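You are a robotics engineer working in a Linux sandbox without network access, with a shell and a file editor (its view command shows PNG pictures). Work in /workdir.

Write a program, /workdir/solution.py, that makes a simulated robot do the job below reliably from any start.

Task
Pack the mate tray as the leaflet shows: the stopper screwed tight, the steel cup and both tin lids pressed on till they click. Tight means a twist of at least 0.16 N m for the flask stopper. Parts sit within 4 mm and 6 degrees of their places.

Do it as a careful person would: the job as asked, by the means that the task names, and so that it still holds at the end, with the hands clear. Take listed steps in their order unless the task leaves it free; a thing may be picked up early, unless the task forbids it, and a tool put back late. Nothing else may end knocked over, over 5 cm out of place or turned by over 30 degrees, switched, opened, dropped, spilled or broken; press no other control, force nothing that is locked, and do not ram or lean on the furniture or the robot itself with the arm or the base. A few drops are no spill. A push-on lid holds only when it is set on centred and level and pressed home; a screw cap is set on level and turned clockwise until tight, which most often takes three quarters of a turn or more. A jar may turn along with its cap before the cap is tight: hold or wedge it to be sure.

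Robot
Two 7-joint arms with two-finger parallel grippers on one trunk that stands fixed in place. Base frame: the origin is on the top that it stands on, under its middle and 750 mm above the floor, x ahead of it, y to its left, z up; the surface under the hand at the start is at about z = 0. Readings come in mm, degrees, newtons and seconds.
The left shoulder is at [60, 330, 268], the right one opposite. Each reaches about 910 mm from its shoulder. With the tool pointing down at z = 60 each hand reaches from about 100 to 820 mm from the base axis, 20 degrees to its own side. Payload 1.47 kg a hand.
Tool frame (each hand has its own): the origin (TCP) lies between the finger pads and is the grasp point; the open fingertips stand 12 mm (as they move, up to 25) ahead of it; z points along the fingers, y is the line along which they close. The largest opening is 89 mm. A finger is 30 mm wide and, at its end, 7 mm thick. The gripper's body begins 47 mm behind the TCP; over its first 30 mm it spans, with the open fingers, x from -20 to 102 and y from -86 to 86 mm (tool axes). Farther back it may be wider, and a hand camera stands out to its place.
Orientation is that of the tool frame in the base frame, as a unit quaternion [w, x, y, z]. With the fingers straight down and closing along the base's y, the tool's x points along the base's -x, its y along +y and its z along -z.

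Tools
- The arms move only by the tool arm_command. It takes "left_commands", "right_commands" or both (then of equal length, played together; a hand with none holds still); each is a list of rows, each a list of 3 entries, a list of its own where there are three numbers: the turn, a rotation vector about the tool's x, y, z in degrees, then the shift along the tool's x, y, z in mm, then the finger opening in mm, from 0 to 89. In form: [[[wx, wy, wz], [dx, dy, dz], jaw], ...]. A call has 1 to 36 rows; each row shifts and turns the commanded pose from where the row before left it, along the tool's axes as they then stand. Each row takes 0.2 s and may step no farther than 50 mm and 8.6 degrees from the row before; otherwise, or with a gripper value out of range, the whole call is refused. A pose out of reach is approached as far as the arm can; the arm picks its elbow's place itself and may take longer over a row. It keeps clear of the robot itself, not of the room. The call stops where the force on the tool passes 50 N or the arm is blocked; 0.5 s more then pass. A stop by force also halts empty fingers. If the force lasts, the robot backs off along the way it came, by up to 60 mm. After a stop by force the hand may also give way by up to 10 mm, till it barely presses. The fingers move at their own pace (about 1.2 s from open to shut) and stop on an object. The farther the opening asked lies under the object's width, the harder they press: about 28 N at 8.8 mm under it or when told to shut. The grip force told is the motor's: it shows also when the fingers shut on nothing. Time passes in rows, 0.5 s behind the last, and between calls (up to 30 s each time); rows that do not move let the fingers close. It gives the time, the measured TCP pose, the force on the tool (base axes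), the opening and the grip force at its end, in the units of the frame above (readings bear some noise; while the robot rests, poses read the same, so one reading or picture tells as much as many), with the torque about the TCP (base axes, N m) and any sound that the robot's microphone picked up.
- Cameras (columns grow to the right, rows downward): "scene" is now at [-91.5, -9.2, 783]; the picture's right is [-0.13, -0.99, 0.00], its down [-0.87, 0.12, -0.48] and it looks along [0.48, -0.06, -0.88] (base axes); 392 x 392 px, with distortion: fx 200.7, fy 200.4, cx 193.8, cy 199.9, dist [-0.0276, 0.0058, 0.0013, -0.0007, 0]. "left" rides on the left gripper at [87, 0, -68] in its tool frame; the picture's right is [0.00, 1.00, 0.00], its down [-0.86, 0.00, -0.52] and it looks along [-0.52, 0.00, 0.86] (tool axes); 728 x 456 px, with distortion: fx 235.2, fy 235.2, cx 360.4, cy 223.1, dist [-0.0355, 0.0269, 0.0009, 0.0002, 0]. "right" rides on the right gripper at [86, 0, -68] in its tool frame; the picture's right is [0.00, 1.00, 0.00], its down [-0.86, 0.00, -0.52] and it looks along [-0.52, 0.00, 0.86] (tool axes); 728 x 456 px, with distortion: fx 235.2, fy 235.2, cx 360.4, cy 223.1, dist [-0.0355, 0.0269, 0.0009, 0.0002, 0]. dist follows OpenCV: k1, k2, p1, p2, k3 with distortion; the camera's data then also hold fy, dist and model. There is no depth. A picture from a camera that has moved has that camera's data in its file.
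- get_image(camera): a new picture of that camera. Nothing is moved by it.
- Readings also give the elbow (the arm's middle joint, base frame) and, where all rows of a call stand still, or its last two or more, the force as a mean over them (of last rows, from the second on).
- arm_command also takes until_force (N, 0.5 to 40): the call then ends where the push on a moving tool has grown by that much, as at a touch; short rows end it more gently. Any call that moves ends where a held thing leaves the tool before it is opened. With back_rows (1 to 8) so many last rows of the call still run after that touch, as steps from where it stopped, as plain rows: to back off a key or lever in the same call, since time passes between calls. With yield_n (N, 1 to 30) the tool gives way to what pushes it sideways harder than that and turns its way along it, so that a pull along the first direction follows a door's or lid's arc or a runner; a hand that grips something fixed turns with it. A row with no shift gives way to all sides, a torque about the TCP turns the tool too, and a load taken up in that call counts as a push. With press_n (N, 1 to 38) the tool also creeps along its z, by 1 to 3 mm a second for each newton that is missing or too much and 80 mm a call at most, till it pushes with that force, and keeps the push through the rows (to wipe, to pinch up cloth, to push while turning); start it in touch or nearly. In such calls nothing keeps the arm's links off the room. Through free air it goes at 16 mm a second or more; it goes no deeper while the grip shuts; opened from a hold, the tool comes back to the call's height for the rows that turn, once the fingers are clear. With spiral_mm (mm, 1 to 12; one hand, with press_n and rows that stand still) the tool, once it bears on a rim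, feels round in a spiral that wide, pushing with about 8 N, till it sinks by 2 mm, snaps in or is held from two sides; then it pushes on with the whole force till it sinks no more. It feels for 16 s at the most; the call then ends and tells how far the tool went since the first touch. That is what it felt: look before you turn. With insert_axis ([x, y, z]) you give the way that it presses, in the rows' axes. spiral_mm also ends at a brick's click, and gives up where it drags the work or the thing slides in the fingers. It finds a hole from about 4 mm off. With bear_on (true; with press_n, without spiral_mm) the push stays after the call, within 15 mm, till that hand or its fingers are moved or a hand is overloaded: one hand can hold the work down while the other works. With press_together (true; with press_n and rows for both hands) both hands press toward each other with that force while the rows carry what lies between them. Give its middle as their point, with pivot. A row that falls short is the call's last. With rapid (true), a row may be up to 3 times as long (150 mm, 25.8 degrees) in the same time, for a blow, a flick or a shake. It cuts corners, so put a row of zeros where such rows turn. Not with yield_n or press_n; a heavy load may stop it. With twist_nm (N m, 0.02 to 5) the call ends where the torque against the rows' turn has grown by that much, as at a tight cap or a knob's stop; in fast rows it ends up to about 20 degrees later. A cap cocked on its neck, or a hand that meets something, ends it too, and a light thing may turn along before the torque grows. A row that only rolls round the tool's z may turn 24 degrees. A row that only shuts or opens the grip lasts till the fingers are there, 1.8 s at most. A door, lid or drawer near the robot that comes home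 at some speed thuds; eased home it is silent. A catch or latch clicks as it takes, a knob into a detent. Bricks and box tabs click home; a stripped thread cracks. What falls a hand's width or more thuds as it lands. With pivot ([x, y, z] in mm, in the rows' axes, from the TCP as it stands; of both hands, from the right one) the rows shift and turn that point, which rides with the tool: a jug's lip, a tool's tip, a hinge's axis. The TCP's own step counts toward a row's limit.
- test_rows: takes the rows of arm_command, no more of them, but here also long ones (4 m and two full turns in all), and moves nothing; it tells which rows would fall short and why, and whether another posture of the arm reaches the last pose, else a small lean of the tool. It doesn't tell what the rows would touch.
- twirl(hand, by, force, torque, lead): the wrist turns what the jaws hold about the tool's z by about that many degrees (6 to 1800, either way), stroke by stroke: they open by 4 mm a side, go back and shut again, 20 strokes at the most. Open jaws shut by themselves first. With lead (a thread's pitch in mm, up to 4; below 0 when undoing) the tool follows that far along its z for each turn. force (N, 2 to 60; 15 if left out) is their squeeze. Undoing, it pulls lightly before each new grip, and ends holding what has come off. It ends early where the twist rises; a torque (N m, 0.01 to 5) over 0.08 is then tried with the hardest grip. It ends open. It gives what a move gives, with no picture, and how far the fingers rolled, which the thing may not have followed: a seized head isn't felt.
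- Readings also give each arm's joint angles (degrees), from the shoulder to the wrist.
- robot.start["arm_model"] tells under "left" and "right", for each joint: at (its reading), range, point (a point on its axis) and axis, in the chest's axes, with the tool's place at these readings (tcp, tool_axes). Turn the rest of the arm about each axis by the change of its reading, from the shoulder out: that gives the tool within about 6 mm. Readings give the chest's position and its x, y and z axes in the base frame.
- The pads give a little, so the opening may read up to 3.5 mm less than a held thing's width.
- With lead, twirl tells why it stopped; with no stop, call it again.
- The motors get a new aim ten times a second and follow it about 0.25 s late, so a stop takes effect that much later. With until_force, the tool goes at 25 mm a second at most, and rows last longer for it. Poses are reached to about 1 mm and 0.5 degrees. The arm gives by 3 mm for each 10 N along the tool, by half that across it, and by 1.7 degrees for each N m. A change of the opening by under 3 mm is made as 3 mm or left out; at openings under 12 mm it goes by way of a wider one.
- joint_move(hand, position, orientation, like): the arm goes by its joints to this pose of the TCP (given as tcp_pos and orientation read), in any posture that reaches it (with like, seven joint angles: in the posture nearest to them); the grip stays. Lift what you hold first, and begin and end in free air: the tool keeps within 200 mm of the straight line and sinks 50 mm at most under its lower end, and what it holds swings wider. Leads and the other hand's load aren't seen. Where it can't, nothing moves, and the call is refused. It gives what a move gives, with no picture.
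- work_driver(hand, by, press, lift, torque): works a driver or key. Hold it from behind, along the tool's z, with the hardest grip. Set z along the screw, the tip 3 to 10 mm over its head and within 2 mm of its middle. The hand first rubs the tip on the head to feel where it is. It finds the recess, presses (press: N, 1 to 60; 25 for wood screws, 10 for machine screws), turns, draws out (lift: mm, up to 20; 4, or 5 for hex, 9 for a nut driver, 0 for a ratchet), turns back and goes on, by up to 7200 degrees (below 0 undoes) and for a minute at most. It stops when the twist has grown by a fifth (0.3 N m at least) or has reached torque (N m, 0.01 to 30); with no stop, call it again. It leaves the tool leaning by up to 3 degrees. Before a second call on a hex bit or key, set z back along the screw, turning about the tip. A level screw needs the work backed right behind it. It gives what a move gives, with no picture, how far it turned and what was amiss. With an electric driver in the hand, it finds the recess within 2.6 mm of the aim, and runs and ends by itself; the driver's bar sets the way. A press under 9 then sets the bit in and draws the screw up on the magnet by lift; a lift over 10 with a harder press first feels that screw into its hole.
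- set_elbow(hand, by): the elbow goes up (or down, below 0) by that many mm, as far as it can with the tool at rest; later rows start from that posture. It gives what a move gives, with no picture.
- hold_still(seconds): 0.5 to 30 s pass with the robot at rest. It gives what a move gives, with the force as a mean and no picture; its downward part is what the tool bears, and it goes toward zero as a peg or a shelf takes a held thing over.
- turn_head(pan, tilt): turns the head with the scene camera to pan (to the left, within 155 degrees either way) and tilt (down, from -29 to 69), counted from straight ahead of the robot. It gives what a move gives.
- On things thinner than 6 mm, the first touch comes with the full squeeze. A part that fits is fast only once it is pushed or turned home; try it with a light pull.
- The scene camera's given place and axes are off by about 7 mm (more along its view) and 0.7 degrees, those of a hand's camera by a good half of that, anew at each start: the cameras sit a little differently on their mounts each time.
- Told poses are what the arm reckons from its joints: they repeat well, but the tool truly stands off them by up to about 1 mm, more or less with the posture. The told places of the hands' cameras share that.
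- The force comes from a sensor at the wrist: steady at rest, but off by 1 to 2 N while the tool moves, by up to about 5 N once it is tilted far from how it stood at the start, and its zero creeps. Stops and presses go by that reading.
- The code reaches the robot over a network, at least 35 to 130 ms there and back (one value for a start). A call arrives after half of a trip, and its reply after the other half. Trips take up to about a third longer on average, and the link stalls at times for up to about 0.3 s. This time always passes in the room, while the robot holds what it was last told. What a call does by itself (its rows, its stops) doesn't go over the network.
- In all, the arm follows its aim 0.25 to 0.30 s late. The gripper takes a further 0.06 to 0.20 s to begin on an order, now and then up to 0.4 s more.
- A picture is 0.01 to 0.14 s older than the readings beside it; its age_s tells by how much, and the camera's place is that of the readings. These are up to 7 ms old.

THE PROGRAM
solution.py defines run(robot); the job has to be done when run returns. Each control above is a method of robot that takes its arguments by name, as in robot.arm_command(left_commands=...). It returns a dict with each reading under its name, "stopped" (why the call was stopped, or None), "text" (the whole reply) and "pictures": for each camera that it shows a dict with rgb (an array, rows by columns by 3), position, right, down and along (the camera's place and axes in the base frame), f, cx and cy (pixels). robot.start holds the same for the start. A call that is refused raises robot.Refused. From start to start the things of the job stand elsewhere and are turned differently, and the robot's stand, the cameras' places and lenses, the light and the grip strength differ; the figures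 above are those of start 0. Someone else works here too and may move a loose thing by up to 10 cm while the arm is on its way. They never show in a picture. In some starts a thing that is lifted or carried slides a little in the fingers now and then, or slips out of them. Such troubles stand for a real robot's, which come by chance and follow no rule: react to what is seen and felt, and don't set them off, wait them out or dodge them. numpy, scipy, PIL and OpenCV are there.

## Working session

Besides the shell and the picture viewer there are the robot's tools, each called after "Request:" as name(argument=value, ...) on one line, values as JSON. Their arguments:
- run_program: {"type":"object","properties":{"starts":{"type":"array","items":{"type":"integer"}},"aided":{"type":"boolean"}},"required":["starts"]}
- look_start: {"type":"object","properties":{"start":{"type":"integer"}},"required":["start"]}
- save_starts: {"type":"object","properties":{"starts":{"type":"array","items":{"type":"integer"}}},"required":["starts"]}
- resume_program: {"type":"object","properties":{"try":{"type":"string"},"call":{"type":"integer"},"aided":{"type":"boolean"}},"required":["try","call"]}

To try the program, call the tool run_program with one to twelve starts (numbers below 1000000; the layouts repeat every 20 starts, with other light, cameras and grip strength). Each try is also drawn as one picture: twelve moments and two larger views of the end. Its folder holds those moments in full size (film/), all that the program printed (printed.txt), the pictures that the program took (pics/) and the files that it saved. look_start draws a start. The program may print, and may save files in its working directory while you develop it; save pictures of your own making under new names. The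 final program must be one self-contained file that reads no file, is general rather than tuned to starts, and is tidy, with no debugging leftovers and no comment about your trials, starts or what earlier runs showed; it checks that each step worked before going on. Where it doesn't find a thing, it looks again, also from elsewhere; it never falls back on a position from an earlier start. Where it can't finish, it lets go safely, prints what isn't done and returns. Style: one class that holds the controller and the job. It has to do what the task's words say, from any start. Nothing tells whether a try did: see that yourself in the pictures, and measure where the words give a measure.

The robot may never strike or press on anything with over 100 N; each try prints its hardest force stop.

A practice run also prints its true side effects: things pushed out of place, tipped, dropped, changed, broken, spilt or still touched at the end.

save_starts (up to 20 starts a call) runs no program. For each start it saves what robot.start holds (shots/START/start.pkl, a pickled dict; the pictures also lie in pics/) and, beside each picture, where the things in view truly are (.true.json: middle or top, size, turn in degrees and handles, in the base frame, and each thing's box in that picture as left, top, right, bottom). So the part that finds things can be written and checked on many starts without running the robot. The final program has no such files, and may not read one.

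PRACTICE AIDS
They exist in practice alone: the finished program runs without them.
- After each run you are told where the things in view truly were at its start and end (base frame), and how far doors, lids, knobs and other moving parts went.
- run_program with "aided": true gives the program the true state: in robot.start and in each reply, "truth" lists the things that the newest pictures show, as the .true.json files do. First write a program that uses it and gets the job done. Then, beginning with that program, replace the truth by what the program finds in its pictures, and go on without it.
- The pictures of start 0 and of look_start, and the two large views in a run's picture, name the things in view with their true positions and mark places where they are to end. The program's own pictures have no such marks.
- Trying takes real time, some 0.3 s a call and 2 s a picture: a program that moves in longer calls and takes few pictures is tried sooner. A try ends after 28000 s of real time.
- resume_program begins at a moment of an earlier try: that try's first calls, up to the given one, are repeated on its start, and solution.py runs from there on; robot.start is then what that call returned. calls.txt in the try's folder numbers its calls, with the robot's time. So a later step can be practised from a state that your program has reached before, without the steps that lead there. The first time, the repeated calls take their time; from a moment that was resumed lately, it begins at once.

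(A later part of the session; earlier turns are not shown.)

Request:
run_program(starts=[20,21,22,23,24,25,26,27,28,29,30,31], aided=true)

```text
start 20: the program ran to its end; ended at 433 s after 263 calls; force stops 0; side effects: mate sugar lid is still touched; picture: runs/020_start20/film.png
truly, at the start (base frame, mm): mate tray middle [220.0, -62.0, 22.0], turned -94.0 degrees; pale divider middle [168.0, 141.0, 29.0], turned -84.0 degrees; blue divider middle [207.0, 145.0, 29.0], turned -84.0 degrees; small gourd middle [236.0, 299.0, 38.0], turned 117.0 degrees; small yerba tin middle [472.0, -152.0, 44.0], turned 26.0 degrees; small sugar tin middle [408.0, -495.0, 44.0], turned -64.0 degrees; small flask middle [417.0, 255.0, 76.0], turned 68.0 degrees; steel straw middle [360.0, -200.0, 86.0], turned -95.0 degrees; straw brush middle [356.0, -253.0, 70.0], turned -95.0 degrees; yerba tin lid middle [467.0, -324.0, 14.0], turned -89.0 degrees; sugar tin lid middle [247.0, -249.0, 14.0], turned -30.0 degrees; flask stopper middle [388.0, 130.0, 14.0], turned 39.0 degrees; steel cup middle [443.0, 5.0, 18.0], turned -22.0 degrees; drilled block middle [358.0, -227.0, 20.0], turned -95.0 degrees; leaflet middle [639.0, -50.0, 133.0], turned -90.0 degrees; divider stand middle [188.0, 143.0, 9.0], turned -84.0 degrees
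truly, at the end (base frame, mm): mate tray middle [220.0, -62.0, 22.0], turned -94.0 degrees; pale divider middle [221.0, -46.0, 31.0], turned -94.0 degrees; blue divider middle [221.0, -46.0, 31.0], turned -4.0 degrees; small gourd middle [193.0, -13.0, 46.0], turned -63.0 degrees; small yerba tin middle [251.0, -81.0, 52.0], turned 85.0 degrees; small sugar tin middle [187.0, -76.0, 52.0], turned 82.0 degrees; small flask middle [417.0, 255.0, 76.0], turned 68.0 degrees; steel straw middle [360.0, -200.0, 86.0], turned -95.0 degrees; straw brush middle [356.0, -253.0, 70.0], turned -95.0 degrees; yerba tin lid middle [467.0, -324.0, 14.0], turned -89.0 degrees; sugar tin lid middle [-194.0, 692.0, 306.0], turned -88.0 degrees; flask stopper middle [388.0, 130.0, 14.0], turned 39.0 degrees; steel cup middle [443.0, 5.0, 18.0], turned -22.0 degrees
sugar lid : the sugar lid stuck 9 mm over its place
sugar lid : the sugar lid stuck 9 mm over its place
sugar lid : the sugar lid stuck 10 mm over its place
sugar lid : the sugar lid stuck 11 mm over its place

start 21: the program ran to its end; ended at 276 s after 180 calls; force stops 0; side effects: mate upper on the floor; picture: runs/020_start21/film.png
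truly, at the start (base frame, mm): mate tray middle [292.0, -85.0, 22.0], turned 175.0 degrees; pale divider middle [281.0, 93.0, 29.0], turned -64.0 degrees; blue divider middle [317.0, 111.0, 29.0], turned -64.0 degrees; small gourd middle [533.0, 199.0, 38.0], turned 34.0 degrees; small yerba tin middle [352.0, -502.0, 44.0], turned 80.0 degrees; small sugar tin middle [620.0, -347.0, 44.0], turned 45.0 degrees; small flask middle [317.0, 217.0, 76.0], turned -2.0 degrees; steel straw middle [357.0, -329.0, 86.0], turned -87.0 degrees; straw brush middle [361.0, -383.0, 70.0], turned -87.0 degrees; yerba tin lid middle [252.0, -312.0, 14.0], turned 174.0 degrees; sugar tin lid middle [159.0, -245.0, 14.0], turned 122.0 degrees; flask stopper middle [486.0, -162.0, 14.0], turned -158.0 degrees; steel cup middle [328.0, 341.0, 18.0], turned 136.0 degrees; leaflet middle [640.0, -68.0, 133.0], turned -91.0 degrees; divider stand middle [299.0, 102.0, 9.0], turned -64.0 degrees; drilled block middle [359.0, -356.0, 20.0], turned -87.0 degrees
truly, at the end (base frame, mm): mate tray middle [290.0, -82.0, 22.0], turned 176.0 degrees; pale divider middle [306.0, -84.0, 31.0], turned -4.0 degrees; blue divider middle [360.0, 776.0, -722.0], turned 82.0 degrees; small gourd middle [533.0, 199.0, 38.0], turned 34.0 degrees; small yerba tin middle [352.0, -502.0, 44.0], turned 80.0 degrees; small sugar tin middle [620.0, -347.0, 44.0], turned 45.0 degrees; small flask middle [317.0, 217.0, 76.0], turned -2.0 degrees; steel straw middle [357.0, -329.0, 86.0], turned -87.0 degrees; straw brush middle [361.0, -383.0, 70.0], turned -87.0 degrees; yerba tin lid middle [252.0, -312.0, 14.0], turned 174.0 degrees; sugar tin lid middle [159.0, -245.0, 14.0], turned 122.0 degrees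; flask stopper middle [486.0, -162.0, 14.0], turned -158.0 degrees; steel cup middle [328.0, 341.0, 18.0], turned 136.0 degrees; cracker box middle [655.0, 380.0, 53.0], turned -83.0 degrees
pale divider : the pale divider stuck 32 mm over its place
pale divider : the pale divider stuck 33 mm over its place
blue divider : the blue divider stuck 34 mm over its place
blue divider : the blue divider stuck 33 mm over its place
blue divider : the blue divider stuck 34 mm over its place
blue divider : the blue divider stuck 33 mm over its place
ERR blue divider RuntimeError('the left arm was stopped: stopped (left hand): the held thing left the tool; the commanded pose is now the measured one')

start 22: the program ran to its end; ended at 206 s after 126 calls; force stops 0; side effects: mate lower is still touched; picture: runs/020_start22/film.png
truly, at the start (base frame, mm): mate tray middle [348.0, -82.0, 22.0], turned -91.0 degrees; pale divider middle [343.0, 210.0, 29.0], turned -97.0 degrees; blue divider middle [383.0, 205.0, 29.0], turned -97.0 degrees; small gourd middle [486.0, 78.0, 38.0], turned -116.0 degrees; small yerba tin middle [465.0, -233.0, 44.0], turned 1.0 degrees; small sugar tin middle [184.0, -148.0, 44.0], turned -102.0 degrees; small flask middle [383.0, 81.0, 76.0], turned -75.0 degrees; steel straw middle [354.0, -282.0, 86.0], turned -73.0 degrees; straw brush middle [371.0, -333.0, 70.0], turned -73.0 degrees; yerba tin lid middle [223.0, -289.0, 14.0], turned 174.0 degrees; sugar tin lid middle [483.0, -468.0, 14.0], turned 80.0 degrees; flask stopper middle [202.0, -7.0, 14.0], turned -60.0 degrees; steel cup middle [337.0, 334.0, 18.0], turned -112.0 degrees; divider stand middle [363.0, 207.0, 9.0], turned -97.0 degrees; drilled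 block middle [363.0, -307.0, 20.0], turned -73.0 degrees; leaflet middle [638.0, -86.0, 133.0], turned -90.0 degrees
truly, at the end (base frame, mm): mate tray middle [348.0, -82.0, 22.0], turned -91.0 degrees; pale divider middle [-196.0, -696.0, 300.0], turned 55.0 degrees; blue divider middle [383.0, 205.0, 29.0], turned -97.0 degrees; small gourd middle [486.0, 78.0, 38.0], turned -116.0 degrees; small yerba tin middle [465.0, -233.0, 44.0], turned 1.0 degrees; small sugar tin middle [184.0, -148.0, 44.0], turned -102.0 degrees; small flask middle [383.0, 81.0, 76.0], turned -75.0 degrees; steel straw middle [354.0, -282.0, 86.0], turned -73.0 degrees; straw brush middle [371.0, -333.0, 70.0], turned -73.0 degrees; yerba tin lid middle [223.0, -289.0, 14.0], turned 174.0 degrees; sugar tin lid middle [483.0, -468.0, 14.0], turned 80.0 degrees; flask stopper middle [202.0, -7.0, 14.0], turned -60.0 degrees; steel cup middle [337.0, 334.0, 18.0], turned -112.0 degrees
pale divider : the pale divider stuck 35 mm over its place
pale divider : the pale divider stuck 34 mm over its place
pale divider : the pale divider stuck 35 mm over its place
pale divider : the pale divider stuck 36 mm over its place

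start 23: the program ran to its end; ended at 324 s after 204 calls; force stops 0; side effects: mate upper is still touched; picture: runs/020_start23/film.png
truly, at the start (base frame, mm): mate tray middle [274.0, -240.0, 22.0], turned 168.0 degrees; pale divider middle [238.0, 29.0, 29.0], turned -67.0 degrees; blue divider middle [275.0, 45.0, 29.0], turned -67.0 degrees; small gourd middle [139.0, 60.0, 38.0], turned 138.0 degrees; small yerba tin middle [470.0, -164.0, 44.0], turned 28.0 degrees; small sugar tin middle [165.0, -412.0, 44.0], turned 13.0 degrees; small flask middle [391.0, 152.0, 76.0], turned -127.0 degrees; steel straw middle [418.0, -447.0, 86.0], turned -77.0 degrees; straw brush middle [431.0, -499.0, 70.0], turned -77.0 degrees; yerba tin lid middle [353.0, -86.0, 14.0], turned 96.0 degrees; sugar tin lid middle [466.0, -268.0, 14.0], turned -117.0 degrees; flask stopper middle [443.0, -51.0, 14.0], turned 0.0 degrees; steel cup middle [310.0, 254.0, 18.0], turned 153.0 degrees; divider stand middle [257.0, 37.0, 9.0], turned -67.0 degrees; cracker box middle [655.0, 330.0, 53.0], turned -83.0 degrees; leaflet middle [639.0, -150.0, 133.0], turned -90.0 degrees
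truly, at the end (base frame, mm): mate tray middle [272.0, -239.0, 22.0], turned 169.0 degrees; pale divider middle [288.0, -242.0, 31.0], turned 169.0 degrees; blue divider middle [-180.0, 672.0, 307.0], turned 125.0 degrees; small gourd middle [139.0, 60.0, 38.0], turned 138.0 degrees; small yerba tin middle [470.0, -164.0, 44.0], turned 28.0 degrees; small sugar tin middle [165.0, -412.0, 44.0], turned 13.0 degrees; small flask middle [391.0, 152.0, 76.0], turned -127.0 degrees; steel straw middle [418.0, -447.0, 86.0], turned -77.0 degrees; straw brush middle [431.0, -499.0, 70.0], turned -77.0 degrees; yerba tin lid middle [353.0, -86.0, 14.0], turned 96.0 degrees; sugar tin lid middle [466.0, -268.0, 14.0], turned -117.0 degrees; flask stopper middle [443.0, -51.0, 14.0], turned 0.0 degrees; steel cup middle [310.0, 254.0, 18.0], turned 153.0 degrees
pale divider : the pale divider stuck 36 mm over its place
pale divider : the pale divider stuck 36 mm over its place
pale divider : the pale divider stuck 38 mm over its place
blue divider : the blue divider stuck 34 mm over its place
blue divider : the blue divider stuck 37 mm over its place
blue divider : the blue divider stuck 33 mm over its place
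blue divider : the blue divider stuck 35 mm over its place

start 24: the program ran to its end; ended at 172 s after 106 calls; force stops 0; side effects: none; picture: runs/020_start24/film.png
truly, at the start (base frame, mm): mate tray middle [331.0, 52.0, 22.0], turned -94.0 degrees; pale divider middle [359.0, 298.0, 29.0], turned -65.0 degrees; blue divider middle [395.0, 314.0, 29.0], turned -65.0 degrees; small gourd middle [483.0, 207.0, 38.0], turned 12.0 degrees; small yerba tin middle [247.0, -124.0, 44.0], turned -77.0 degrees; small sugar tin middle [488.0, 51.0, 44.0], turned -58.0 degrees; small flask middle [176.0, 274.0, 76.0], turned -79.0 degrees; steel straw middle [418.0, -97.0, 86.0], turned -53.0 degrees; straw brush middle [451.0, -139.0, 70.0], turned -53.0 degrees; yerba tin lid middle [149.0, -23.0, 14.0], turned 104.0 degrees; sugar tin lid middle [162.0, -139.0, 14.0], turned -100.0 degrees; flask stopper middle [258.0, 287.0, 14.0], turned -170.0 degrees; steel cup middle [180.0, 144.0, 18.0], turned 52.0 degrees; drilled block middle [435.0, -118.0, 20.0], turned -53.0 degrees; divider stand middle [377.0, 306.0, 9.0], turned -65.0 degrees; leaflet middle [639.0, 50.0, 133.0], turned -90.0 degrees
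truly, at the end (base frame, mm): mate tray middle [331.0, 52.0, 22.0], turned -94.0 degrees; pale divider middle [331.0, 68.0, 31.0], turned -94.0 degrees; blue divider middle [347.0, 237.0, 5.0], turned -53.0 degrees; small gourd middle [483.0, 207.0, 38.0], turned 12.0 degrees; small yerba tin middle [247.0, -124.0, 44.0], turned -77.0 degrees; small sugar tin middle [488.0, 51.0, 44.0], turned -58.0 degrees; small flask middle [176.0, 274.0, 76.0], turned -79.0 degrees; steel straw middle [418.0, -97.0, 86.0], turned -53.0 degrees; straw brush middle [451.0, -139.0, 70.0], turned -53.0 degrees; yerba tin lid middle [149.0, -23.0, 14.0], turned 104.0 degrees; sugar tin lid middle [162.0, -139.0, 14.0], turned -100.0 degrees; flask stopper middle [258.0, 287.0, 14.0], turned -170.0 degrees; steel cup middle [180.0, 144.0, 18.0], turned 52.0 degrees; divider stand middle [376.0, 306.0, 9.0], turned -65.0 degrees; cracker box middle [655.0, 530.0, 53.0], turned -83.0 degrees; leaflet middle [639.0, 50.0, 133.0], turned -90.0 degrees
blue divider : the left hand fell short: stopped in row 4 (left hand): the held thing left the tool; the commanded pose is now the measured one
ERR blue divider Exception('toppled blue divider')

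start 25: the program ran to its end; ended at 256 s after 156 calls; force stops 0; side effects: mate upper is still touched; picture: runs/020_start25/film.png
truly, at the start (base frame, mm): mate tray middle [286.0, -5.0, 22.0], turned -83.0 degrees; pale divider middle [120.0, 212.0, 29.0], turned -105.0 degrees; blue divider middle [159.0, 202.0, 29.0], turned -105.0 degrees; small gourd middle [304.0, 353.0, 38.0], turned 44.0 degrees; small yerba tin middle [437.0, 12.0, 44.0], turned -117.0 degrees; small sugar tin middle [279.0, -379.0, 44.0], turned -166.0 degrees; small flask middle [318.0, 214.0, 76.0], turned -76.0 degrees; steel straw middle [420.0, -184.0, 86.0], turned -113.0 degrees; straw brush middle [400.0, -234.0, 70.0], turned -113.0 degrees; yerba tin lid middle [146.0, -214.0, 14.0], turned -141.0 degrees; sugar tin lid middle [259.0, -201.0, 14.0], turned 108.0 degrees; flask stopper middle [410.0, 285.0, 14.0], turned 103.0 degrees; steel cup middle [418.0, 187.0, 18.0], turned 40.0 degrees; leaflet middle [589.0, 0.0, 133.0], turned -90.0 degrees; drilled block middle [410.0, -209.0, 20.0], turned -113.0 degrees; divider stand middle [139.0, 207.0, 9.0], turned -105.0 degrees
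truly, at the end (base frame, mm): mate tray middle [282.0, -12.0, 22.0], turned -83.0 degrees; pale divider middle [281.0, 4.0, 31.0], turned 97.0 degrees; blue divider middle [-205.0, -709.0, 304.0], turned 55.0 degrees; small gourd middle [304.0, 353.0, 38.0], turned 44.0 degrees; small yerba tin middle [437.0, 12.0, 44.0], turned -117.0 degrees; small sugar tin middle [279.0, -379.0, 44.0], turned -166.0 degrees; small flask middle [318.0, 214.0, 76.0], turned -76.0 degrees; steel straw middle [420.0, -184.0, 86.0], turned -113.0 degrees; straw brush middle [400.0, -234.0, 70.0], turned -113.0 degrees; yerba tin lid middle [146.0, -214.0, 14.0], turned -141.0 degrees; sugar tin lid middle [259.0, -201.0, 14.0], turned 108.0 degrees; flask stopper middle [410.0, 285.0, 14.0], turned 103.0 degrees; steel cup middle [418.0, 187.0, 18.0], turned 40.0 degrees
blue divider : the blue divider stuck 27 mm over its place
blue divider : the blue divider stuck 35 mm over its place
blue divider : the blue divider stuck 34 mm over its place
blue divider : the blue divider stuck 32 mm over its place

start 26: the program ran to its end; ended at 198 s after 127 calls; force stops 0; side effects: none; picture: runs/020_start26/film.png
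truly, at the start (base frame, mm): mate tray middle [317.0, -234.0, 22.0], turned -96.0 degrees; pale divider middle [88.0, 35.0, 29.0], turned -103.0 degrees; blue divider middle [128.0, 26.0, 29.0], turned -103.0 degrees; small gourd middle [388.0, 159.0, 38.0], turned 50.0 degrees; small yerba tin middle [461.0, -503.0, 44.0], turned -93.0 degrees; small sugar tin middle [261.0, -388.0, 44.0], turned 90.0 degrees; small flask middle [260.0, -83.0, 76.0], turned -150.0 degrees; steel straw middle [405.0, -377.0, 86.0], turned -72.0 degrees; straw brush middle [423.0, -428.0, 70.0], turned -72.0 degrees; yerba tin lid middle [323.0, -556.0, 14.0], turned 146.0 degrees; sugar tin lid middle [210.0, -486.0, 14.0], turned -172.0 degrees; flask stopper middle [162.0, -182.0, 14.0], turned -128.0 degrees; steel cup middle [350.0, 33.0, 18.0], turned 58.0 degrees; leaflet middle [583.0, -137.0, 133.0], turned -91.0 degrees; drilled block middle [414.0, -402.0, 20.0], turned -72.0 degrees; divider stand middle [108.0, 31.0, 9.0], turned -103.0 degrees
truly, at the end (base frame, mm): mate tray middle [317.0, -234.0, 22.0], turned -96.0 degrees; pale divider middle [72.0, -755.0, 2.0], turned 95.0 degrees; blue divider middle [128.0, 26.0, 29.0], turned -103.0 degrees; small gourd middle [388.0, 159.0, 38.0], turned 50.0 degrees; small yerba tin middle [461.0, -503.0, 44.0], turned -93.0 degrees; small sugar tin middle [261.0, -388.0, 44.0], turned 90.0 degrees; small flask middle [260.0, -83.0, 76.0], turned -150.0 degrees; steel straw middle [405.0, -377.0, 86.0], turned -72.0 degrees; straw brush middle [423.0, -428.0, 70.0], turned -72.0 degrees; yerba tin lid middle [323.0, -556.0, 14.0], turned 146.0 degrees; sugar tin lid middle [210.0, -486.0, 14.0], turned -172.0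 degrees; flask stopper middle [162.0, -182.0, 14.0], turned -128.0 degrees; steel cup middle [350.0, 33.0, 18.0], turned 58.0 degrees
pale divider : the pale divider stuck 37 mm over its place
pale divider : the pale divider stuck 36 mm over its place
pale divider : the pale divider stuck 36 mm over its place
pale divider : the pale divider stuck 34 mm over its place
ERR pale divider RuntimeError('the right arm was stopped: stopped (right hand): the held thing left the tool; the commanded pose is now the measured one')

start 27: the program ran to its end; ended at 234 s after 149 calls; force stops 0; side effects: mate upper is still touched; picture: runs/020_start27/film.png
truly, at the start (base frame, mm): mate tray middle [246.0, -171.0, 22.0], turned 29.0 degrees; pale divider middle [290.0, 51.0, 29.0], turned -83.0 degrees; blue divider middle [330.0, 56.0, 29.0], turned -83.0 degrees; small gourd middle [310.0, 210.0, 38.0], turned -136.0 degrees; small yerba tin middle [373.0, -550.0, 44.0], turned -89.0 degrees; small sugar tin middle [359.0, -464.0, 44.0], turned 151.0 degrees; small flask middle [534.0, 158.0, 76.0], turned -94.0 degrees; steel straw middle [497.0, -385.0, 86.0], turned -93.0 degrees; straw brush middle [495.0, -439.0, 70.0], turned -93.0 degrees; yerba tin lid middle [211.0, -356.0, 14.0], turned 119.0 degrees; sugar tin lid middle [118.0, -465.0, 14.0], turned -145.0 degrees; flask stopper middle [459.0, -104.0, 14.0], turned 124.0 degrees; steel cup middle [422.0, -306.0, 18.0], turned -174.0 degrees; divider stand middle [310.0, 54.0, 9.0], turned -83.0 degrees; leaflet middle [643.0, -153.0, 133.0], turned -92.0 degrees; drilled block middle [497.0, -412.0, 20.0], turned -93.0 degrees
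truly, at the end (base frame, mm): mate tray middle [244.0, -170.0, 22.0], turned 29.0 degrees; pale divider middle [230.0, -178.0, 31.0], turned -151.0 degrees; blue divider middle [-180.0, 674.0, 305.0], turned 125.0 degrees; small gourd middle [310.0, 210.0, 38.0], turned -136.0 degrees; small yerba tin middle [373.0, -550.0, 44.0], turned -89.0 degrees; small sugar tin middle [359.0, -464.0, 44.0], turned 151.0 degrees; small flask middle [534.0, 158.0, 76.0], turned -94.0 degrees; steel straw middle [497.0, -385.0, 86.0], turned -93.0 degrees; straw brush middle [495.0, -439.0, 70.0], turned -93.0 degrees; yerba tin lid middle [211.0, -356.0, 14.0], turned 119.0 degrees; sugar tin lid middle [118.0, -465.0, 14.0], turned -145.0 degrees; flask stopper middle [459.0, -104.0, 14.0], turned 124.0 degrees; steel cup middle [422.0, -306.0, 18.0], turned -174.0 degrees
blue divider : the blue divider stuck 32 mm over its place
blue divider : the blue divider stuck 33 mm over its place
blue divider : the blue divider stuck 33 mm over its place
blue divider : the blue divider stuck 33 mm over its place

start 28: the program ran to its end; ended at 463 s after 269 calls; force stops 0; side effects: mate sugar lid is still touched; picture: runs/020_start28/film.png
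truly, at the start (base frame, mm): mate tray middle [412.0, 177.0, 22.0], turned -96.0 degrees; pale divider middle [209.0, 252.0, 29.0], turned -79.0 degrees; blue divider middle [249.0, 260.0, 29.0], turned -79.0 degrees; small gourd middle [427.0, 481.0, 38.0], turned -130.0 degrees; small yerba tin middle [255.0, 78.0, 44.0], turned 3.0 degrees; small sugar tin middle [356.0, -293.0, 44.0], turned 51.0 degrees; small flask middle [478.0, 8.0, 76.0], turned -18.0 degrees; steel straw middle [456.0, -132.0, 86.0], turned -101.0 degrees; straw brush middle [448.0, -185.0, 70.0], turned -101.0 degrees; yerba tin lid middle [309.0, -84.0, 14.0], turned -97.0 degrees; sugar tin lid middle [281.0, -168.0, 14.0], turned -70.0 degrees; flask stopper middle [170.0, -24.0, 14.0], turned -30.0 degrees; steel cup middle [345.0, 332.0, 18.0], turned -123.0 degrees; leaflet middle [639.0, 50.0, 133.0], turned -90.0 degrees; cracker box middle [655.0, 530.0, 53.0], turned -83.0 degrees; drilled block middle [452.0, -159.0, 20.0], turned -101.0 degrees
truly, at the end (base frame, mm): mate tray middle [412.0, 177.0, 22.0], turned -96.0 degrees; pale divider middle [414.0, 193.0, 31.0], turned 84.0 degrees; blue divider middle [414.0, 193.0, 31.0], turned -6.0 degrees; small gourd middle [384.0, 227.0, 46.0], turned -125.0 degrees; small yerba tin middle [441.0, 158.0, 52.0], turned 85.0 degrees; small sugar tin middle [378.0, 164.0, 52.0], turned 82.0 degrees; small flask middle [478.0, 8.0, 76.0], turned -18.0 degrees; steel straw middle [456.0, -132.0, 86.0], turned -101.0 degrees; straw brush middle [448.0, -185.0, 70.0], turned -101.0 degrees; yerba tin lid middle [309.0, -84.0, 14.0], turned -97.0 degrees; sugar tin lid middle [-192.0, 689.0, 309.0], turned -160.0 degrees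; flask stopper middle [170.0, -24.0, 14.0], turned -30.0 degrees; steel cup middle [345.0, 332.0, 18.0], turned -123.0 degrees
sugar lid : the sugar lid stuck 9 mm over its place
sugar lid : the sugar lid stuck 9 mm over its place
sugar lid : the sugar lid stuck 9 mm over its place
sugar lid : the sugar lid stuck 9 mm over its place

start 29: the program ran to its end; ended at 247 s after 160 calls; force stops 0; side effects: mate upper is still touched; picture: runs/020_start29/film.png
truly, at the start (base frame, mm): mate tray middle [271.0, -276.0, 22.0], turned 2.0 degrees; pale divider middle [75.0, -115.0, 29.0], turned -124.0 degrees; blue divider middle [108.0, -137.0, 29.0], turned -124.0 degrees; small gourd middle [289.0, 1.0, 38.0], turned -48.0 degrees; small yerba tin middle [420.0, -322.0, 44.0], turned 21.0 degrees; small sugar tin middle [245.0, -478.0, 44.0], turned -14.0 degrees; small flask middle [331.0, -129.0, 76.0], turned 129.0 degrees; steel straw middle [371.0, -449.0, 86.0], turned -121.0 degrees; straw brush middle [345.0, -496.0, 70.0], turned -121.0 degrees; yerba tin lid middle [54.0, -648.0, 14.0], turned 116.0 degrees; sugar tin lid middle [14.0, -445.0, 14.0], turned -70.0 degrees; flask stopper middle [412.0, -237.0, 14.0], turned 126.0 degrees; steel cup middle [487.0, -2.0, 18.0], turned 82.0 degrees; drilled block middle [358.0, -473.0, 20.0], turned -121.0 degrees; cracker box middle [605.0, 180.0, 53.0], turned -83.0 degrees; leaflet middle [588.0, -276.0, 133.0], turned -91.0 degrees
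truly, at the end (base frame, mm): mate tray middle [270.0, -271.0, 22.0], turned 1.0 degrees; pale divider middle [254.0, -271.0, 31.0], turned -179.0 degrees; blue divider middle [-206.0, 708.0, 305.0], turned 125.0 degrees; small gourd middle [289.0, 1.0, 38.0], turned -48.0 degrees; small yerba tin middle [420.0, -322.0, 44.0], turned 21.0 degrees; small sugar tin middle [245.0, -478.0, 44.0], turned -14.0 degrees; small flask middle [331.0, -129.0, 76.0], turned 129.0 degrees; steel straw middle [371.0, -449.0, 86.0], turned -121.0 degrees; straw brush middle [345.0, -496.0, 70.0], turned -121.0 degrees; yerba tin lid middle [54.0, -648.0, 14.0], turned 116.0 degrees; sugar tin lid middle [14.0, -445.0, 14.0], turned -70.0 degrees; flask stopper middle [412.0, -237.0, 14.0], turned 126.0 degrees; steel cup middle [487.0, -2.0, 18.0], turned 82.0 degrees
pale divider : joint_move was refused: it found no way there; nothing moved
pale divider : the pale divider stuck 30 mm over its place
pale divider : the pale divider stuck 13 mm over its place
blue divider : the blue divider can't be put in as it is held
blue divider : the blue divider can't be put in as it is held
blue divider : the blue divider can't be put in as it is held
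blue divider : the blue divider can't be put in as it is held

start 30: the program ran to its end; ended at 906 s after 508 calls; force stops 0; side effects: none; picture: runs/020_start30/film.png
truly, at the start (base frame, mm): mate tray middle [339.0, -163.0, 22.0], turned -92.0 degrees; pale divider middle [223.0, 90.0, 29.0], turned -96.0 degrees; blue divider middle [262.0, 86.0, 29.0], turned -96.0 degrees; small gourd middle [238.0, 214.0, 38.0], turned -73.0 degrees; small yerba tin middle [475.0, -283.0, 44.0], turned 30.0 degrees; small sugar tin middle [179.0, -139.0, 44.0], turned -140.0 degrees; small flask middle [354.0, 99.0, 76.0], turned 94.0 degrees; steel straw middle [324.0, -329.0, 86.0], turned -83.0 degrees; straw brush middle [331.0, -383.0, 70.0], turned -83.0 degrees; yerba tin lid middle [78.0, -107.0, 14.0], turned -40.0 degrees; sugar tin lid middle [149.0, -395.0, 14.0], turned -10.0 degrees; flask stopper middle [489.0, -180.0, 14.0], turned 101.0 degrees; steel cup middle [418.0, -22.0, 18.0], turned 14.0 degrees; drilled block middle [328.0, -356.0, 20.0], turned -83.0 degrees; leaflet middle [640.0, -109.0, 133.0], turned -90.0 degrees; divider stand middle [243.0, 88.0, 9.0], turned -96.0 degrees
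truly, at the end (base frame, mm): mate tray middle [339.0, -163.0, 22.0], turned -92.0 degrees; pale divider middle [339.0, -148.0, 31.0], turned -92.0 degrees; blue divider middle [339.0, -147.0, 31.0], turned 178.0 degrees; small gourd middle [308.0, -114.0, 46.0], turned -77.0 degrees; small yerba tin middle [371.0, -180.0, 52.0], turned 88.0 degrees; small sugar tin middle [306.0, -179.0, 52.0], turned 90.0 degrees; small flask middle [371.0, -116.0, 84.0], turned 92.0 degrees; steel straw middle [304.0, -235.0, 88.0], turned -97.0 degrees; straw brush middle [369.0, -237.0, 72.0], turned -92.0 degrees; yerba tin lid middle [371.0, -180.0, 100.0], turned -30.0 degrees; sugar tin lid middle [306.0, -179.0, 100.0], turned 105.0 degrees; flask stopper middle [371.0, -116.0, 161.0], turned -73.0 degrees; steel cup middle [371.0, -116.0, 163.0], turned 14.0 degrees
sugar tin : the sugar tin isn't where it was expected

start 31: the program ran to its end; ended at 240 s after 152 calls; force stops 0; side effects: mate upper is still touched; picture: runs/020_start31/film.png
truly, at the start (base frame, mm): mate tray middle [235.0, -101.0, 22.0], turned 90.0 degrees; pale divider middle [241.0, 124.0, 29.0], turned -103.0 degrees; blue divider middle [281.0, 115.0, 29.0], turned -103.0 degrees; small gourd middle [297.0, 279.0, 38.0], turned 17.0 degrees; small yerba tin middle [307.0, -449.0, 44.0], turned -96.0 degrees; small sugar tin middle [156.0, -276.0, 44.0], turned -21.0 degrees; small flask middle [394.0, 197.0, 76.0], turned 166.0 degrees; steel straw middle [373.0, -282.0, 86.0], turned -110.0 degrees; straw brush middle [356.0, -334.0, 70.0], turned -110.0 degrees; yerba tin lid middle [107.0, -7.0, 14.0], turned -72.0 degrees; sugar tin lid middle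 [509.0, -423.0, 14.0], turned 8.0 degrees; flask stopper middle [211.0, 260.0, 14.0], turned -126.0 degrees; steel cup middle [361.0, 48.0, 18.0], turned -149.0 degrees; leaflet middle [568.0, -131.0, 133.0], turned -84.0 degrees; drilled block middle [365.0, -308.0, 20.0], turned -110.0 degrees; divider stand middle [261.0, 120.0, 9.0], turned -103.0 degrees
truly, at the end (base frame, mm): mate tray middle [234.0, -100.0, 22.0], turned 89.0 degrees; pale divider middle [234.0, -115.0, 31.0], turned -91.0 degrees; blue divider middle [-180.0, 673.0, 296.0], turned 125.0 degrees; small gourd middle [297.0, 279.0, 38.0], turned 17.0 degrees; small yerba tin middle [307.0, -449.0, 44.0], turned -96.0 degrees; small sugar tin middle [156.0, -276.0, 44.0], turned -21.0 degrees; small flask middle [394.0, 197.0, 76.0], turned 166.0 degrees; steel straw middle [373.0, -282.0, 86.0], turned -110.0 degrees; straw brush middle [356.0, -334.0, 70.0], turned -110.0 degrees; yerba tin lid middle [107.0, -7.0, 14.0], turned -72.0 degrees; sugar tin lid middle [509.0, -423.0, 14.0], turned 8.0 degrees; flask stopper middle [211.0, 260.0, 14.0], turned -126.0 degrees; steel cup middle [361.0, 48.0, 18.0], turned -149.0 degrees
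blue divider : the blue divider stuck 38 mm over its place
blue divider : the blue divider stuck 37 mm over its place
blue divider : the blue divider stuck 33 mm over its place
blue divider : the blue divider stuck 37 mm over its place
```

```bash
cd /workdir; for s in 22 27; do echo "--- $s"; sed -n '/^{.left/,$p' runs/020_start$s/log.txt | grep -E "^\{|measure|held|short|TROUBLE|SHIFT|^==" | cut -c1-190 | head -42; done
```

```text
--- 22
{'left': [-1.8, 1.6, -1.4, -0.2, 0.1, -0.9], 'right': [0.9, 3.5, -1.7, 0.3, 0.0, -0.3]}
{'tray': ([-0.4, 0.5], 0.87), 'pale divider': ([1.6, 0.6], 0.43), 'blue divider': ([-0.7, 0.2], 0.75), 'gourd': ([-0.7, 0.1], 0.64), 'yerba tin': ([-0.7, 0.1], 0.57), 'sugar tin': ([-0.9, 0.
== pale divider 82.3
  measure pale divider look 14 moved [3.4, -1.8, -0.0, 0.0, -0.0, -2.3] seen 163 share 0.90 vs truth ([-0.5, -2.6, 0.0], 0)
  measure pale divider look 15 moved [3.0, 0.2, -0.0, 0.0, 0.0, -0.1] seen 160 share 0.85 vs truth ([-0.6, -5.6, 0.0], 0)
  measure pale divider look 16 moved [0.5, 0.2, -0.0, 0.0, -0.0, -0.0] seen 151 share 0.72 vs truth ([-0.5, -6.1, 0.0], 0)
  held0 pale divider look 17 moved [-0.4, 0.1, -0.0, -0.8, -0.3, -0.1] seen 90 share 0.82 vs truth [ 0.7 -6.   0.3]
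  held1 pale divider look 17 moved [6.6, 0.3, -5.9, -0.4, -0.8, -0.4] seen 95 share 0.84 vs truth [0.8 0.7 6.2]
  measure tray look 17 moved [0.1, 0.1, -0.0, -0.0, 0.0, 0.1] seen 398 share 0.92 vs truth ([-0.3, 0.3, -0.0], 0)
  held0 pale divider look 18 moved [0.2, 0.3, 0.0, 0.0, 0.0, 0.0] seen 90 share 0.83 vs truth [-0.1 -6.4  0.8]
  held1 pale divider look 18 moved [-4.8, 0.4, 8.0, -0.0, 9.6, -0.0] seen 91 share 0.80 vs truth [-0.1 -4.6 -6.7]
  measure tray look 18 moved [0.0, 0.3, 0.0, 0.0, 0.0, 0.0] seen 306 share 0.90 vs truth ([-0.0, 0.3, -0.0], 0)
  short by 35.0 pale divider
TROUBLE pale divider the pale divider stuck 35 mm over its place
  held0 pale divider look 20 moved [-0.6, -0.0, -0.0, -0.2, -0.1, 0.1] seen 90 share 0.80 vs truth [ 0.6 -6.7  2.5]
  held1 pale divider look 20 moved [5.5, 0.1, -0.6, 0.2, 3.1, -0.2] seen 96 share 0.93 vs truth [0.7 1.7 3.1]
  measure tray look 20 moved [-0.3, -0.2, 0.0, -0.0, 0.0, 0.0] seen 398 share 0.93 vs truth ([-0.2, 0.6, -0.0], 0)
  held0 pale divider look 21 moved [-0.2, 0.2, -0.0, -0.0, 0.0, 0.0] seen 90 share 0.83 vs truth [ 0.  -7.3  2.4]
  held1 pale divider look 21 moved [-6.9, 0.3, 10.1, -0.0, 15.6, -0.2] seen 91 share 0.77 vs truth [ 0.1 -3.  -6.6]
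  measure tray look 21 moved [0.2, 0.3, 0.0, 0.0, -0.0, -0.0] seen 305 share 0.91 vs truth ([0.1, 0.3, -0.0], 0)
  short by 33.7 pale divider
TROUBLE pale divider the pale divider stuck 34 mm over its place
  held0 pale divider look 23 moved [-0.9, -0.3, 0.0, 0.0, 0.2, -0.0] seen 89 share 0.80 vs truth [ 0.4 -8.6  3.8]
  held1 pale divider look 23 moved [4.1, -0.4, 4.9, -0.2, -9.8, 0.2] seen 90 share 0.80 vs truth [  0.4 -10.7  -0.3]
  measure tray look 23 moved [0.0, -0.3, 0.0, -0.0, -0.0, -0.0] seen 398 share 0.92 vs truth ([-0.3, 0.3, -0.0], 0)
  held0 pale divider look 24 moved [-0.8, 0.1, -0.0, -0.0, 2.1, 0.1] seen 89 share 0.78 vs truth [-0.2 -7.8  4.3]
  held1 pale divider look 24 moved [-5.8, 0.1, 9.3, -0.1, 12.2, -0.0] seen 89 share 0.78 vs truth [-0.1 -5.5 -4.5]
  measure tray look 24 moved [-0.3, 0.3, 0.0, 0.0, 0.0, 0.0] seen 305 share 0.90 vs truth ([0.1, 0.6, -0.0], 0)
  short by 34.6 pale divider
TROUBLE pale divider the pale divider stuck 35 mm over its place
  held0 pale divider look 26 moved [-1.0, -0.0, -0.0, 0.1, 0.9, -0.1] seen 88 share 0.74 vs truth [ 0.1 -9.   2.4]
  held1 pale divider look 26 moved [-3.9, -0.0, 5.4, 0.0, 6.1, -0.1] seen 89 share 0.73 vs truth [ 0.1 -8.3 -3. ]
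  measure tray look 26 moved [-0.1, -0.2, 0.0, -0.0, -0.0, 0.0] seen 396 share 0.93 vs truth ([-0.1, 0.7, -0.0], 0)
  held0 pale divider look 27 moved [-0.5, -0.0, -0.0, -0.1, 0.9, 0.0] seen 88 share 0.77 vs truth [ 0.3 -9.1  1.8]
  held1 pale divider look 27 moved [2.0, -0.0, -3.8, -0.1, -3.3, 0.0] seen 88 share 0.83 vs truth [ 0.3 -9.4  5.8]
  measure tray look 27 moved [0.3, 0.3, -0.0, -0.0, 0.0, -0.1] seen 305 share 0.89 vs truth ([0.2, 0.4, -0.0], 0)
  short by 35.8 pale divider
TROUBLE pale divider the pale divider stuck 36 mm over its place
--- 27
{'left': [-0.9, -4.5, -7.3, -0.0, -0.3, -0.1], 'right': [-3.9, 1.2, -0.9, 0.3, 0.0, -0.3]}
{'tray': ([-0.4, 0.4], 0.86), 'pale divider': ([0.1, 1.0], 0.65), 'blue divider': ([-0.4, 1.0], 0.75), 'gourd': ([-0.7, 1.3], 0.61), 'yerba tin': ([-0.5, 1.6], 0.57), 'sugar tin': ([0.2, -0.
== pale divider 76.8
  measure pale divider look 14 moved [-4.3, 0.0, 0.0, -0.0, -0.0, 0.2] seen 164 share 0.86 vs truth ([-0.3, 5.4, 0.0], 0)
  measure pale divider look 15 moved [-1.3, -0.1, 0.0, 0.0, 0.0, 0.0] seen 159 share 0.79 vs truth ([-0.5, 6.6, 0.0], 0)
  measure pale divider look 16 moved [6.2, 0.1, -0.0, 0.0, 0.0, -0.2] seen 150 share 0.80 vs truth ([0.3, 0.5, 0.0], -1)
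  held0 pale divider look 17 moved [0.1, -0.3, 0.0, 0.3, -0.3, 0.0] seen 97 share 0.98 vs truth [ 0. -0. -0.]
  held1 pale divider look 17 moved [0.5, -0.3, -1.9, 0.2, -0.5, 0.0] seen 97 share 0.96 vs truth [-0.2 -0.1  1.9]
  measure tray look 17 moved [0.5, -0.5, -0.0, -0.0, 0.0, -0.0] seen 398 share 0.91 vs truth ([0.3, 0.2, -0.0], 0)
  held0 pale divider look 18 moved [0.1, 0.1, 0.0, 0.2, 0.1, 0.0] seen 97 share 0.99 vs truth [-0.1 -0.3  0.1]
  held1 pale divider look 18 moved [1.2, 0.1, -4.7, 0.0, -0.5, -0.1] seen 98 share 0.97 vs truth [-0.6 -0.6  4.7]
  measure tray look 18 moved [-0.5, -0.2, 0.0, -0.0, 0.0, -0.0] seen 315 share 0.93 vs truth ([-0.1, -0.2, -0.0], 0)
  short by 0.1 pale divider
  measure pale divider look 19 moved [1.9, -0.4, -0.0, -0.0, -0.0, 0.1] seen 100 share 0.92 vs truth ([-2.0, -0.5, -0.0], 0)
== blue divider 126.3
  measure blue divider look 20 moved [0.1, 0.1, 0.0, 0.0, 0.0, 0.0] seen 162 share 0.94 vs truth ([-0.3, 0.9, 0.0], 0)
  measure blue divider look 21 moved [-1.5, 0.2, -0.0, -0.0, 0.0, -0.0] seen 158 share 0.94 vs truth ([-0.3, 2.4, 0.0], 0)
  measure blue divider look 22 moved [2.6, -0.0, 0.0, -0.0, 0.0, 0.0] seen 154 share 0.84 vs truth ([0.0, -0.2, 0.0], 0)
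  held0 blue divider look 23 moved [-1.5, 0.4, -0.0, 0.1, -2.2, 0.6] seen 72 share 0.89 vs truth [-0.8  2.6  1. ]
  held1 blue divider look 23 moved [0.3, 0.5, 3.5, 0.1, -13.1, 0.5] seen 71 share 0.79 vs truth [-3.4  7.4  2.4]
  measure tray look 23 moved [0.0, 0.5, 0.0, -0.0, -0.0, 0.1] seen 390 share 0.95 vs truth ([-0.3, 0.3, -0.0], 0)
  held0 blue divider look 24 moved [1.2, -0.0, -0.0, 0.1, -0.2, 0.1] seen 73 share 0.89 vs truth [0.6 0.7 3.6]
  held1 blue divider look 24 moved [0.5, -0.1, 7.6, 0.0, -5.2, 0.3] seen 72 share 0.82 vs truth [-1.3  4.2 -2. ]
  measure tray look 24 moved [-0.1, -0.4, -0.0, 0.0, -0.0, -0.1] seen 337 share 0.85 vs truth ([-0.2, -0.1, -0.0], 0)
  short by 32.2 blue divider
TROUBLE blue divider the blue divider stuck 32 mm over its place
  held0 blue divider look 26 moved [-1.4, -0.0, 0.0, -0.0, -0.5, 0.0] seen 72 share 0.76 vs truth [-0.3  2.6  3.4]
  held1 blue divider look 26 moved [-3.9, -0.0, 9.1, 0.3, -10.8, 0.2] seen 67 share 0.60 vs truth [-4.6 10.8 -1.3]
  measure tray look 26 moved [0.2, 1.2, -0.0, -0.0, 0.0, 0.1] seen 390 share 0.94 vs truth ([0.4, 1.0, -0.0], 0)
  held0 blue divider look 27 moved [-0.4, -0.2, -0.0, -0.0, -0.6, 0.2] seen 71 share 0.76 vs truth [-1.3  3.   4.3]
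  held1 blue divider look 27 moved [-2.8, -0.3, 7.2, -0.0, 3.7, 0.4] seen 72 share 0.81 vs truth [-0.6  2.  -4.7]
  measure tray look 27 moved [-0.4, -0.5, -0.0, 0.0, 0.0, -0.1] seen 327 share 0.87 vs truth ([0.2, 0.4, -0.0], 0)
  short by 32.9 blue divider
TROUBLE blue divider the blue divider stuck 33 mm over its place
  held0 blue divider look 29 moved [-0.2, -0.0, 0.0, 0.0, 0.0, -0.1] seen 71 share 0.79 vs truth [-0.9  2.6  5.3]
  held1 blue divider look 29 moved [-5.1, 0.1, 4.9, 0.4, -6.0, 0.1] seen 64 share 0.77 vs truth [-5.1 10.5  2.8]
  measure tray look 29 moved [0.1, 1.2, 0.0, 0.0, 0.0, -0.0] seen 390 share 0.96 vs truth ([-0.3, 0.5, -0.0], 0)
  held0 blue divider look 30 moved [1.2, 0.1, -0.0, -0.1, 2.9, 0.1] seen 73 share 0.93 vs truth [ 0.4 -0.1  4.3]
  held1 blue divider look 30 moved [3.3, 0.1, -7.1, -0.1, -2.4, -0.0] seen 71 share 0.86 vs truth [-0.7  1.7 13.6]
  measure tray look 30 moved [-0.1, -0.6, 0.0, 0.0, -0.0, -0.2] seen 324 share 0.87 vs truth ([-0.1, -0.1, -0.0], 0)
  short by 32.8 blue divider
TROUBLE blue divider the blue divider stuck 33 mm over its place
```

```bash
cd /workdir; sed -n '/== blue/,$p' runs/020_start24/log.txt | cut -c1-250 | head -32; grep -h -E "SHIFT" runs/020_start*/log.txt | head -30;  for s in 21 26; do grep -B3 "left the tool" runs/020_start$s/log.txt | head -4| cut -c1-200; done
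```

```text
== blue divider 129.3
KEEP blue divider call 78
   #79 130.9 arm_c l 3  [329.5, 67.9, 224.5] F [-0.3, 0.1, -0.4] Tz 0.0 o 22.0   
   #80 135.4 joint l   [404.0, 293.0, 225.8] F [0.0, -0.1, -0.2] Tz 0.0 o 22.0   [8, -24, -1, 141, 0, 63, -59]
  measure blue divider look 20 moved [-0.1, -0.3, 0.0, 0.0, -0.0, 0.1] seen 161 share 0.99 vs truth ([-1.1, 0.2, 0.0], 0)
   #83 141.7 arm_c l 22 {'until_force': 5} [403.7, 293.0, 119.6] F [0.2, -0.1, -0.3] Tz -0.01 o 22.0   
  measure blue divider look 21 moved [-0.4, -0.3, 0.0, -0.0, 0.0, 0.1] seen 162 share 0.94 vs truth ([-1.5, 0.4, 0.0], 0)
   #86 143.8 joint l   [403.1, 293.8, 118.8] F [0.1, -0.1, -0.1] Tz -0.01 o 22.0   [8, -14, -2, 152, 0, 42, -59]
   #87 147.0 arm_c l 13 {'until_force': 5} [403.1, 293.2, 59.9] F [0.1, -0.2, -0.1] Tz -0.01 o 22.0   
  measure blue divider look 22 moved [-0.1, -0.3, -0.0, 0.0, -0.0, 0.0] seen 149 share 0.83 vs truth ([-1.8, 0.4, 0.0], 0)
   #90 149.6 arm_c l 1  [403.0, 293.2, 59.8] F [0.2, 0.0, -0.1] Tz -0.01 o 3.8   
   #91 151.2 arm_c l 5  [402.9, 293.4, 119.7] F [0.0, -0.3, -0.4] Tz 0.0 o 3.8   
   #92 152.6 arm_c l 4  [403.0, 293.4, 243.7] F [0.2, 0.0, -0.3] Tz -0.02 o 0.0 stopped in row 4 (left hand): the held thing left the tool  
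TROUBLE blue divider the left hand fell short: stopped in row 4 (left hand): the held thing left the tool; the commanded pose is now the measured one
   #93 153.4 joint l   [403.1, 293.3, 243.8] F [0.1, -0.1, -0.2] Tz -0.02 o 0.0   [8, -25, -2, 138, -1, 66, -58]
   #94 154.2 arm_c l 1  [403.1, 293.3, 243.7] F [0.0, -0.1, -0.2] Tz -0.02 o 0.0   
   #97 157.5 joint l   [393.1, 314.6, 290.1] F [0.2, 0.1, -0.2] Tz -0.01 o 0.0   [2, -28, 0, 134, 0, 75, 0]
   #100 161.9 joint l   [393.2, 314.1, 289.9] F [0.0, 0.1, -0.4] Tz -0.01 o 0.0   [4, -28, -1, 133, 0, 75, -120]
   #103 169.0 joint l   [450.2, 415.0, 320.5] F [-0.1, 0.1, -0.5] Tz 0.0 o 0.0   [-14, -15, 2, 118, 0, 78, 120]
   #104 170.4 joint l   [393.0, 314.2, 225.1] F [-0.1, -0.1, -0.4] Tz -0.01 o 0.0   [1, -26, 1, 143, 1, 64, 120]
Traceback (most recent call last):
  File "solution.py", line 1223, in run
    else: d.run()
          ~~~~~^^
  File "solution.py", line 1167, in run
    if not self.pack(name):
           ~~~~~~~~~^^^^^^
  File "solution.py", line 1208, in pack
    s.step=name; log('==',name,s.now['time_s']); s.keep(name); return super().pack(name)
                                                                      ~~~~~~~~~~~~^^^^^^
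  File "solution.py", line 1151, in pack
    self.recover(name)
TROUBLE blue divider the blue divider stuck 33 mm over its place
   #179 272.1 arm_c l 5  [303.8, -109.1, 254.4] F [0.2, 0.4, -0.1] Tz -0.01 o 4.0   
   #180 275.6 joint l   [461.8, 579.3, 296.8] F [-0.1, 0.2, 0.0] Tz -0.01 o 0.0 stopped (left hand): the held thing left the tool {'heard': 'thud, thud'} [-30, -1, -2, 107, 0, 74, -17]
TROUBLE pale divider the pale divider stuck 34 mm over its place
   #125 193.6 arm_c r 5  [318.0, -215.5, 253.2] F [0.6, -0.1, -0.4] Tz -0.01 o 4.1   
   #126 196.1 joint r   [286.5, -608.9, 304.6] F [0.1, -0.4, -0.4] Tz 0.01 o 4.1   [-48, -23, -3, 127, 0, 76, -30]
   #127 197.8 joint r   [52.6, -729.9, 322.8] F [-14.4, 0.1, 0.1] Tz -0.02 o 0.0 stopped (right hand): the held thing left the tool {'heard': 'thud'} [-87, -15, -4, 117, 0, 78, -15]
```

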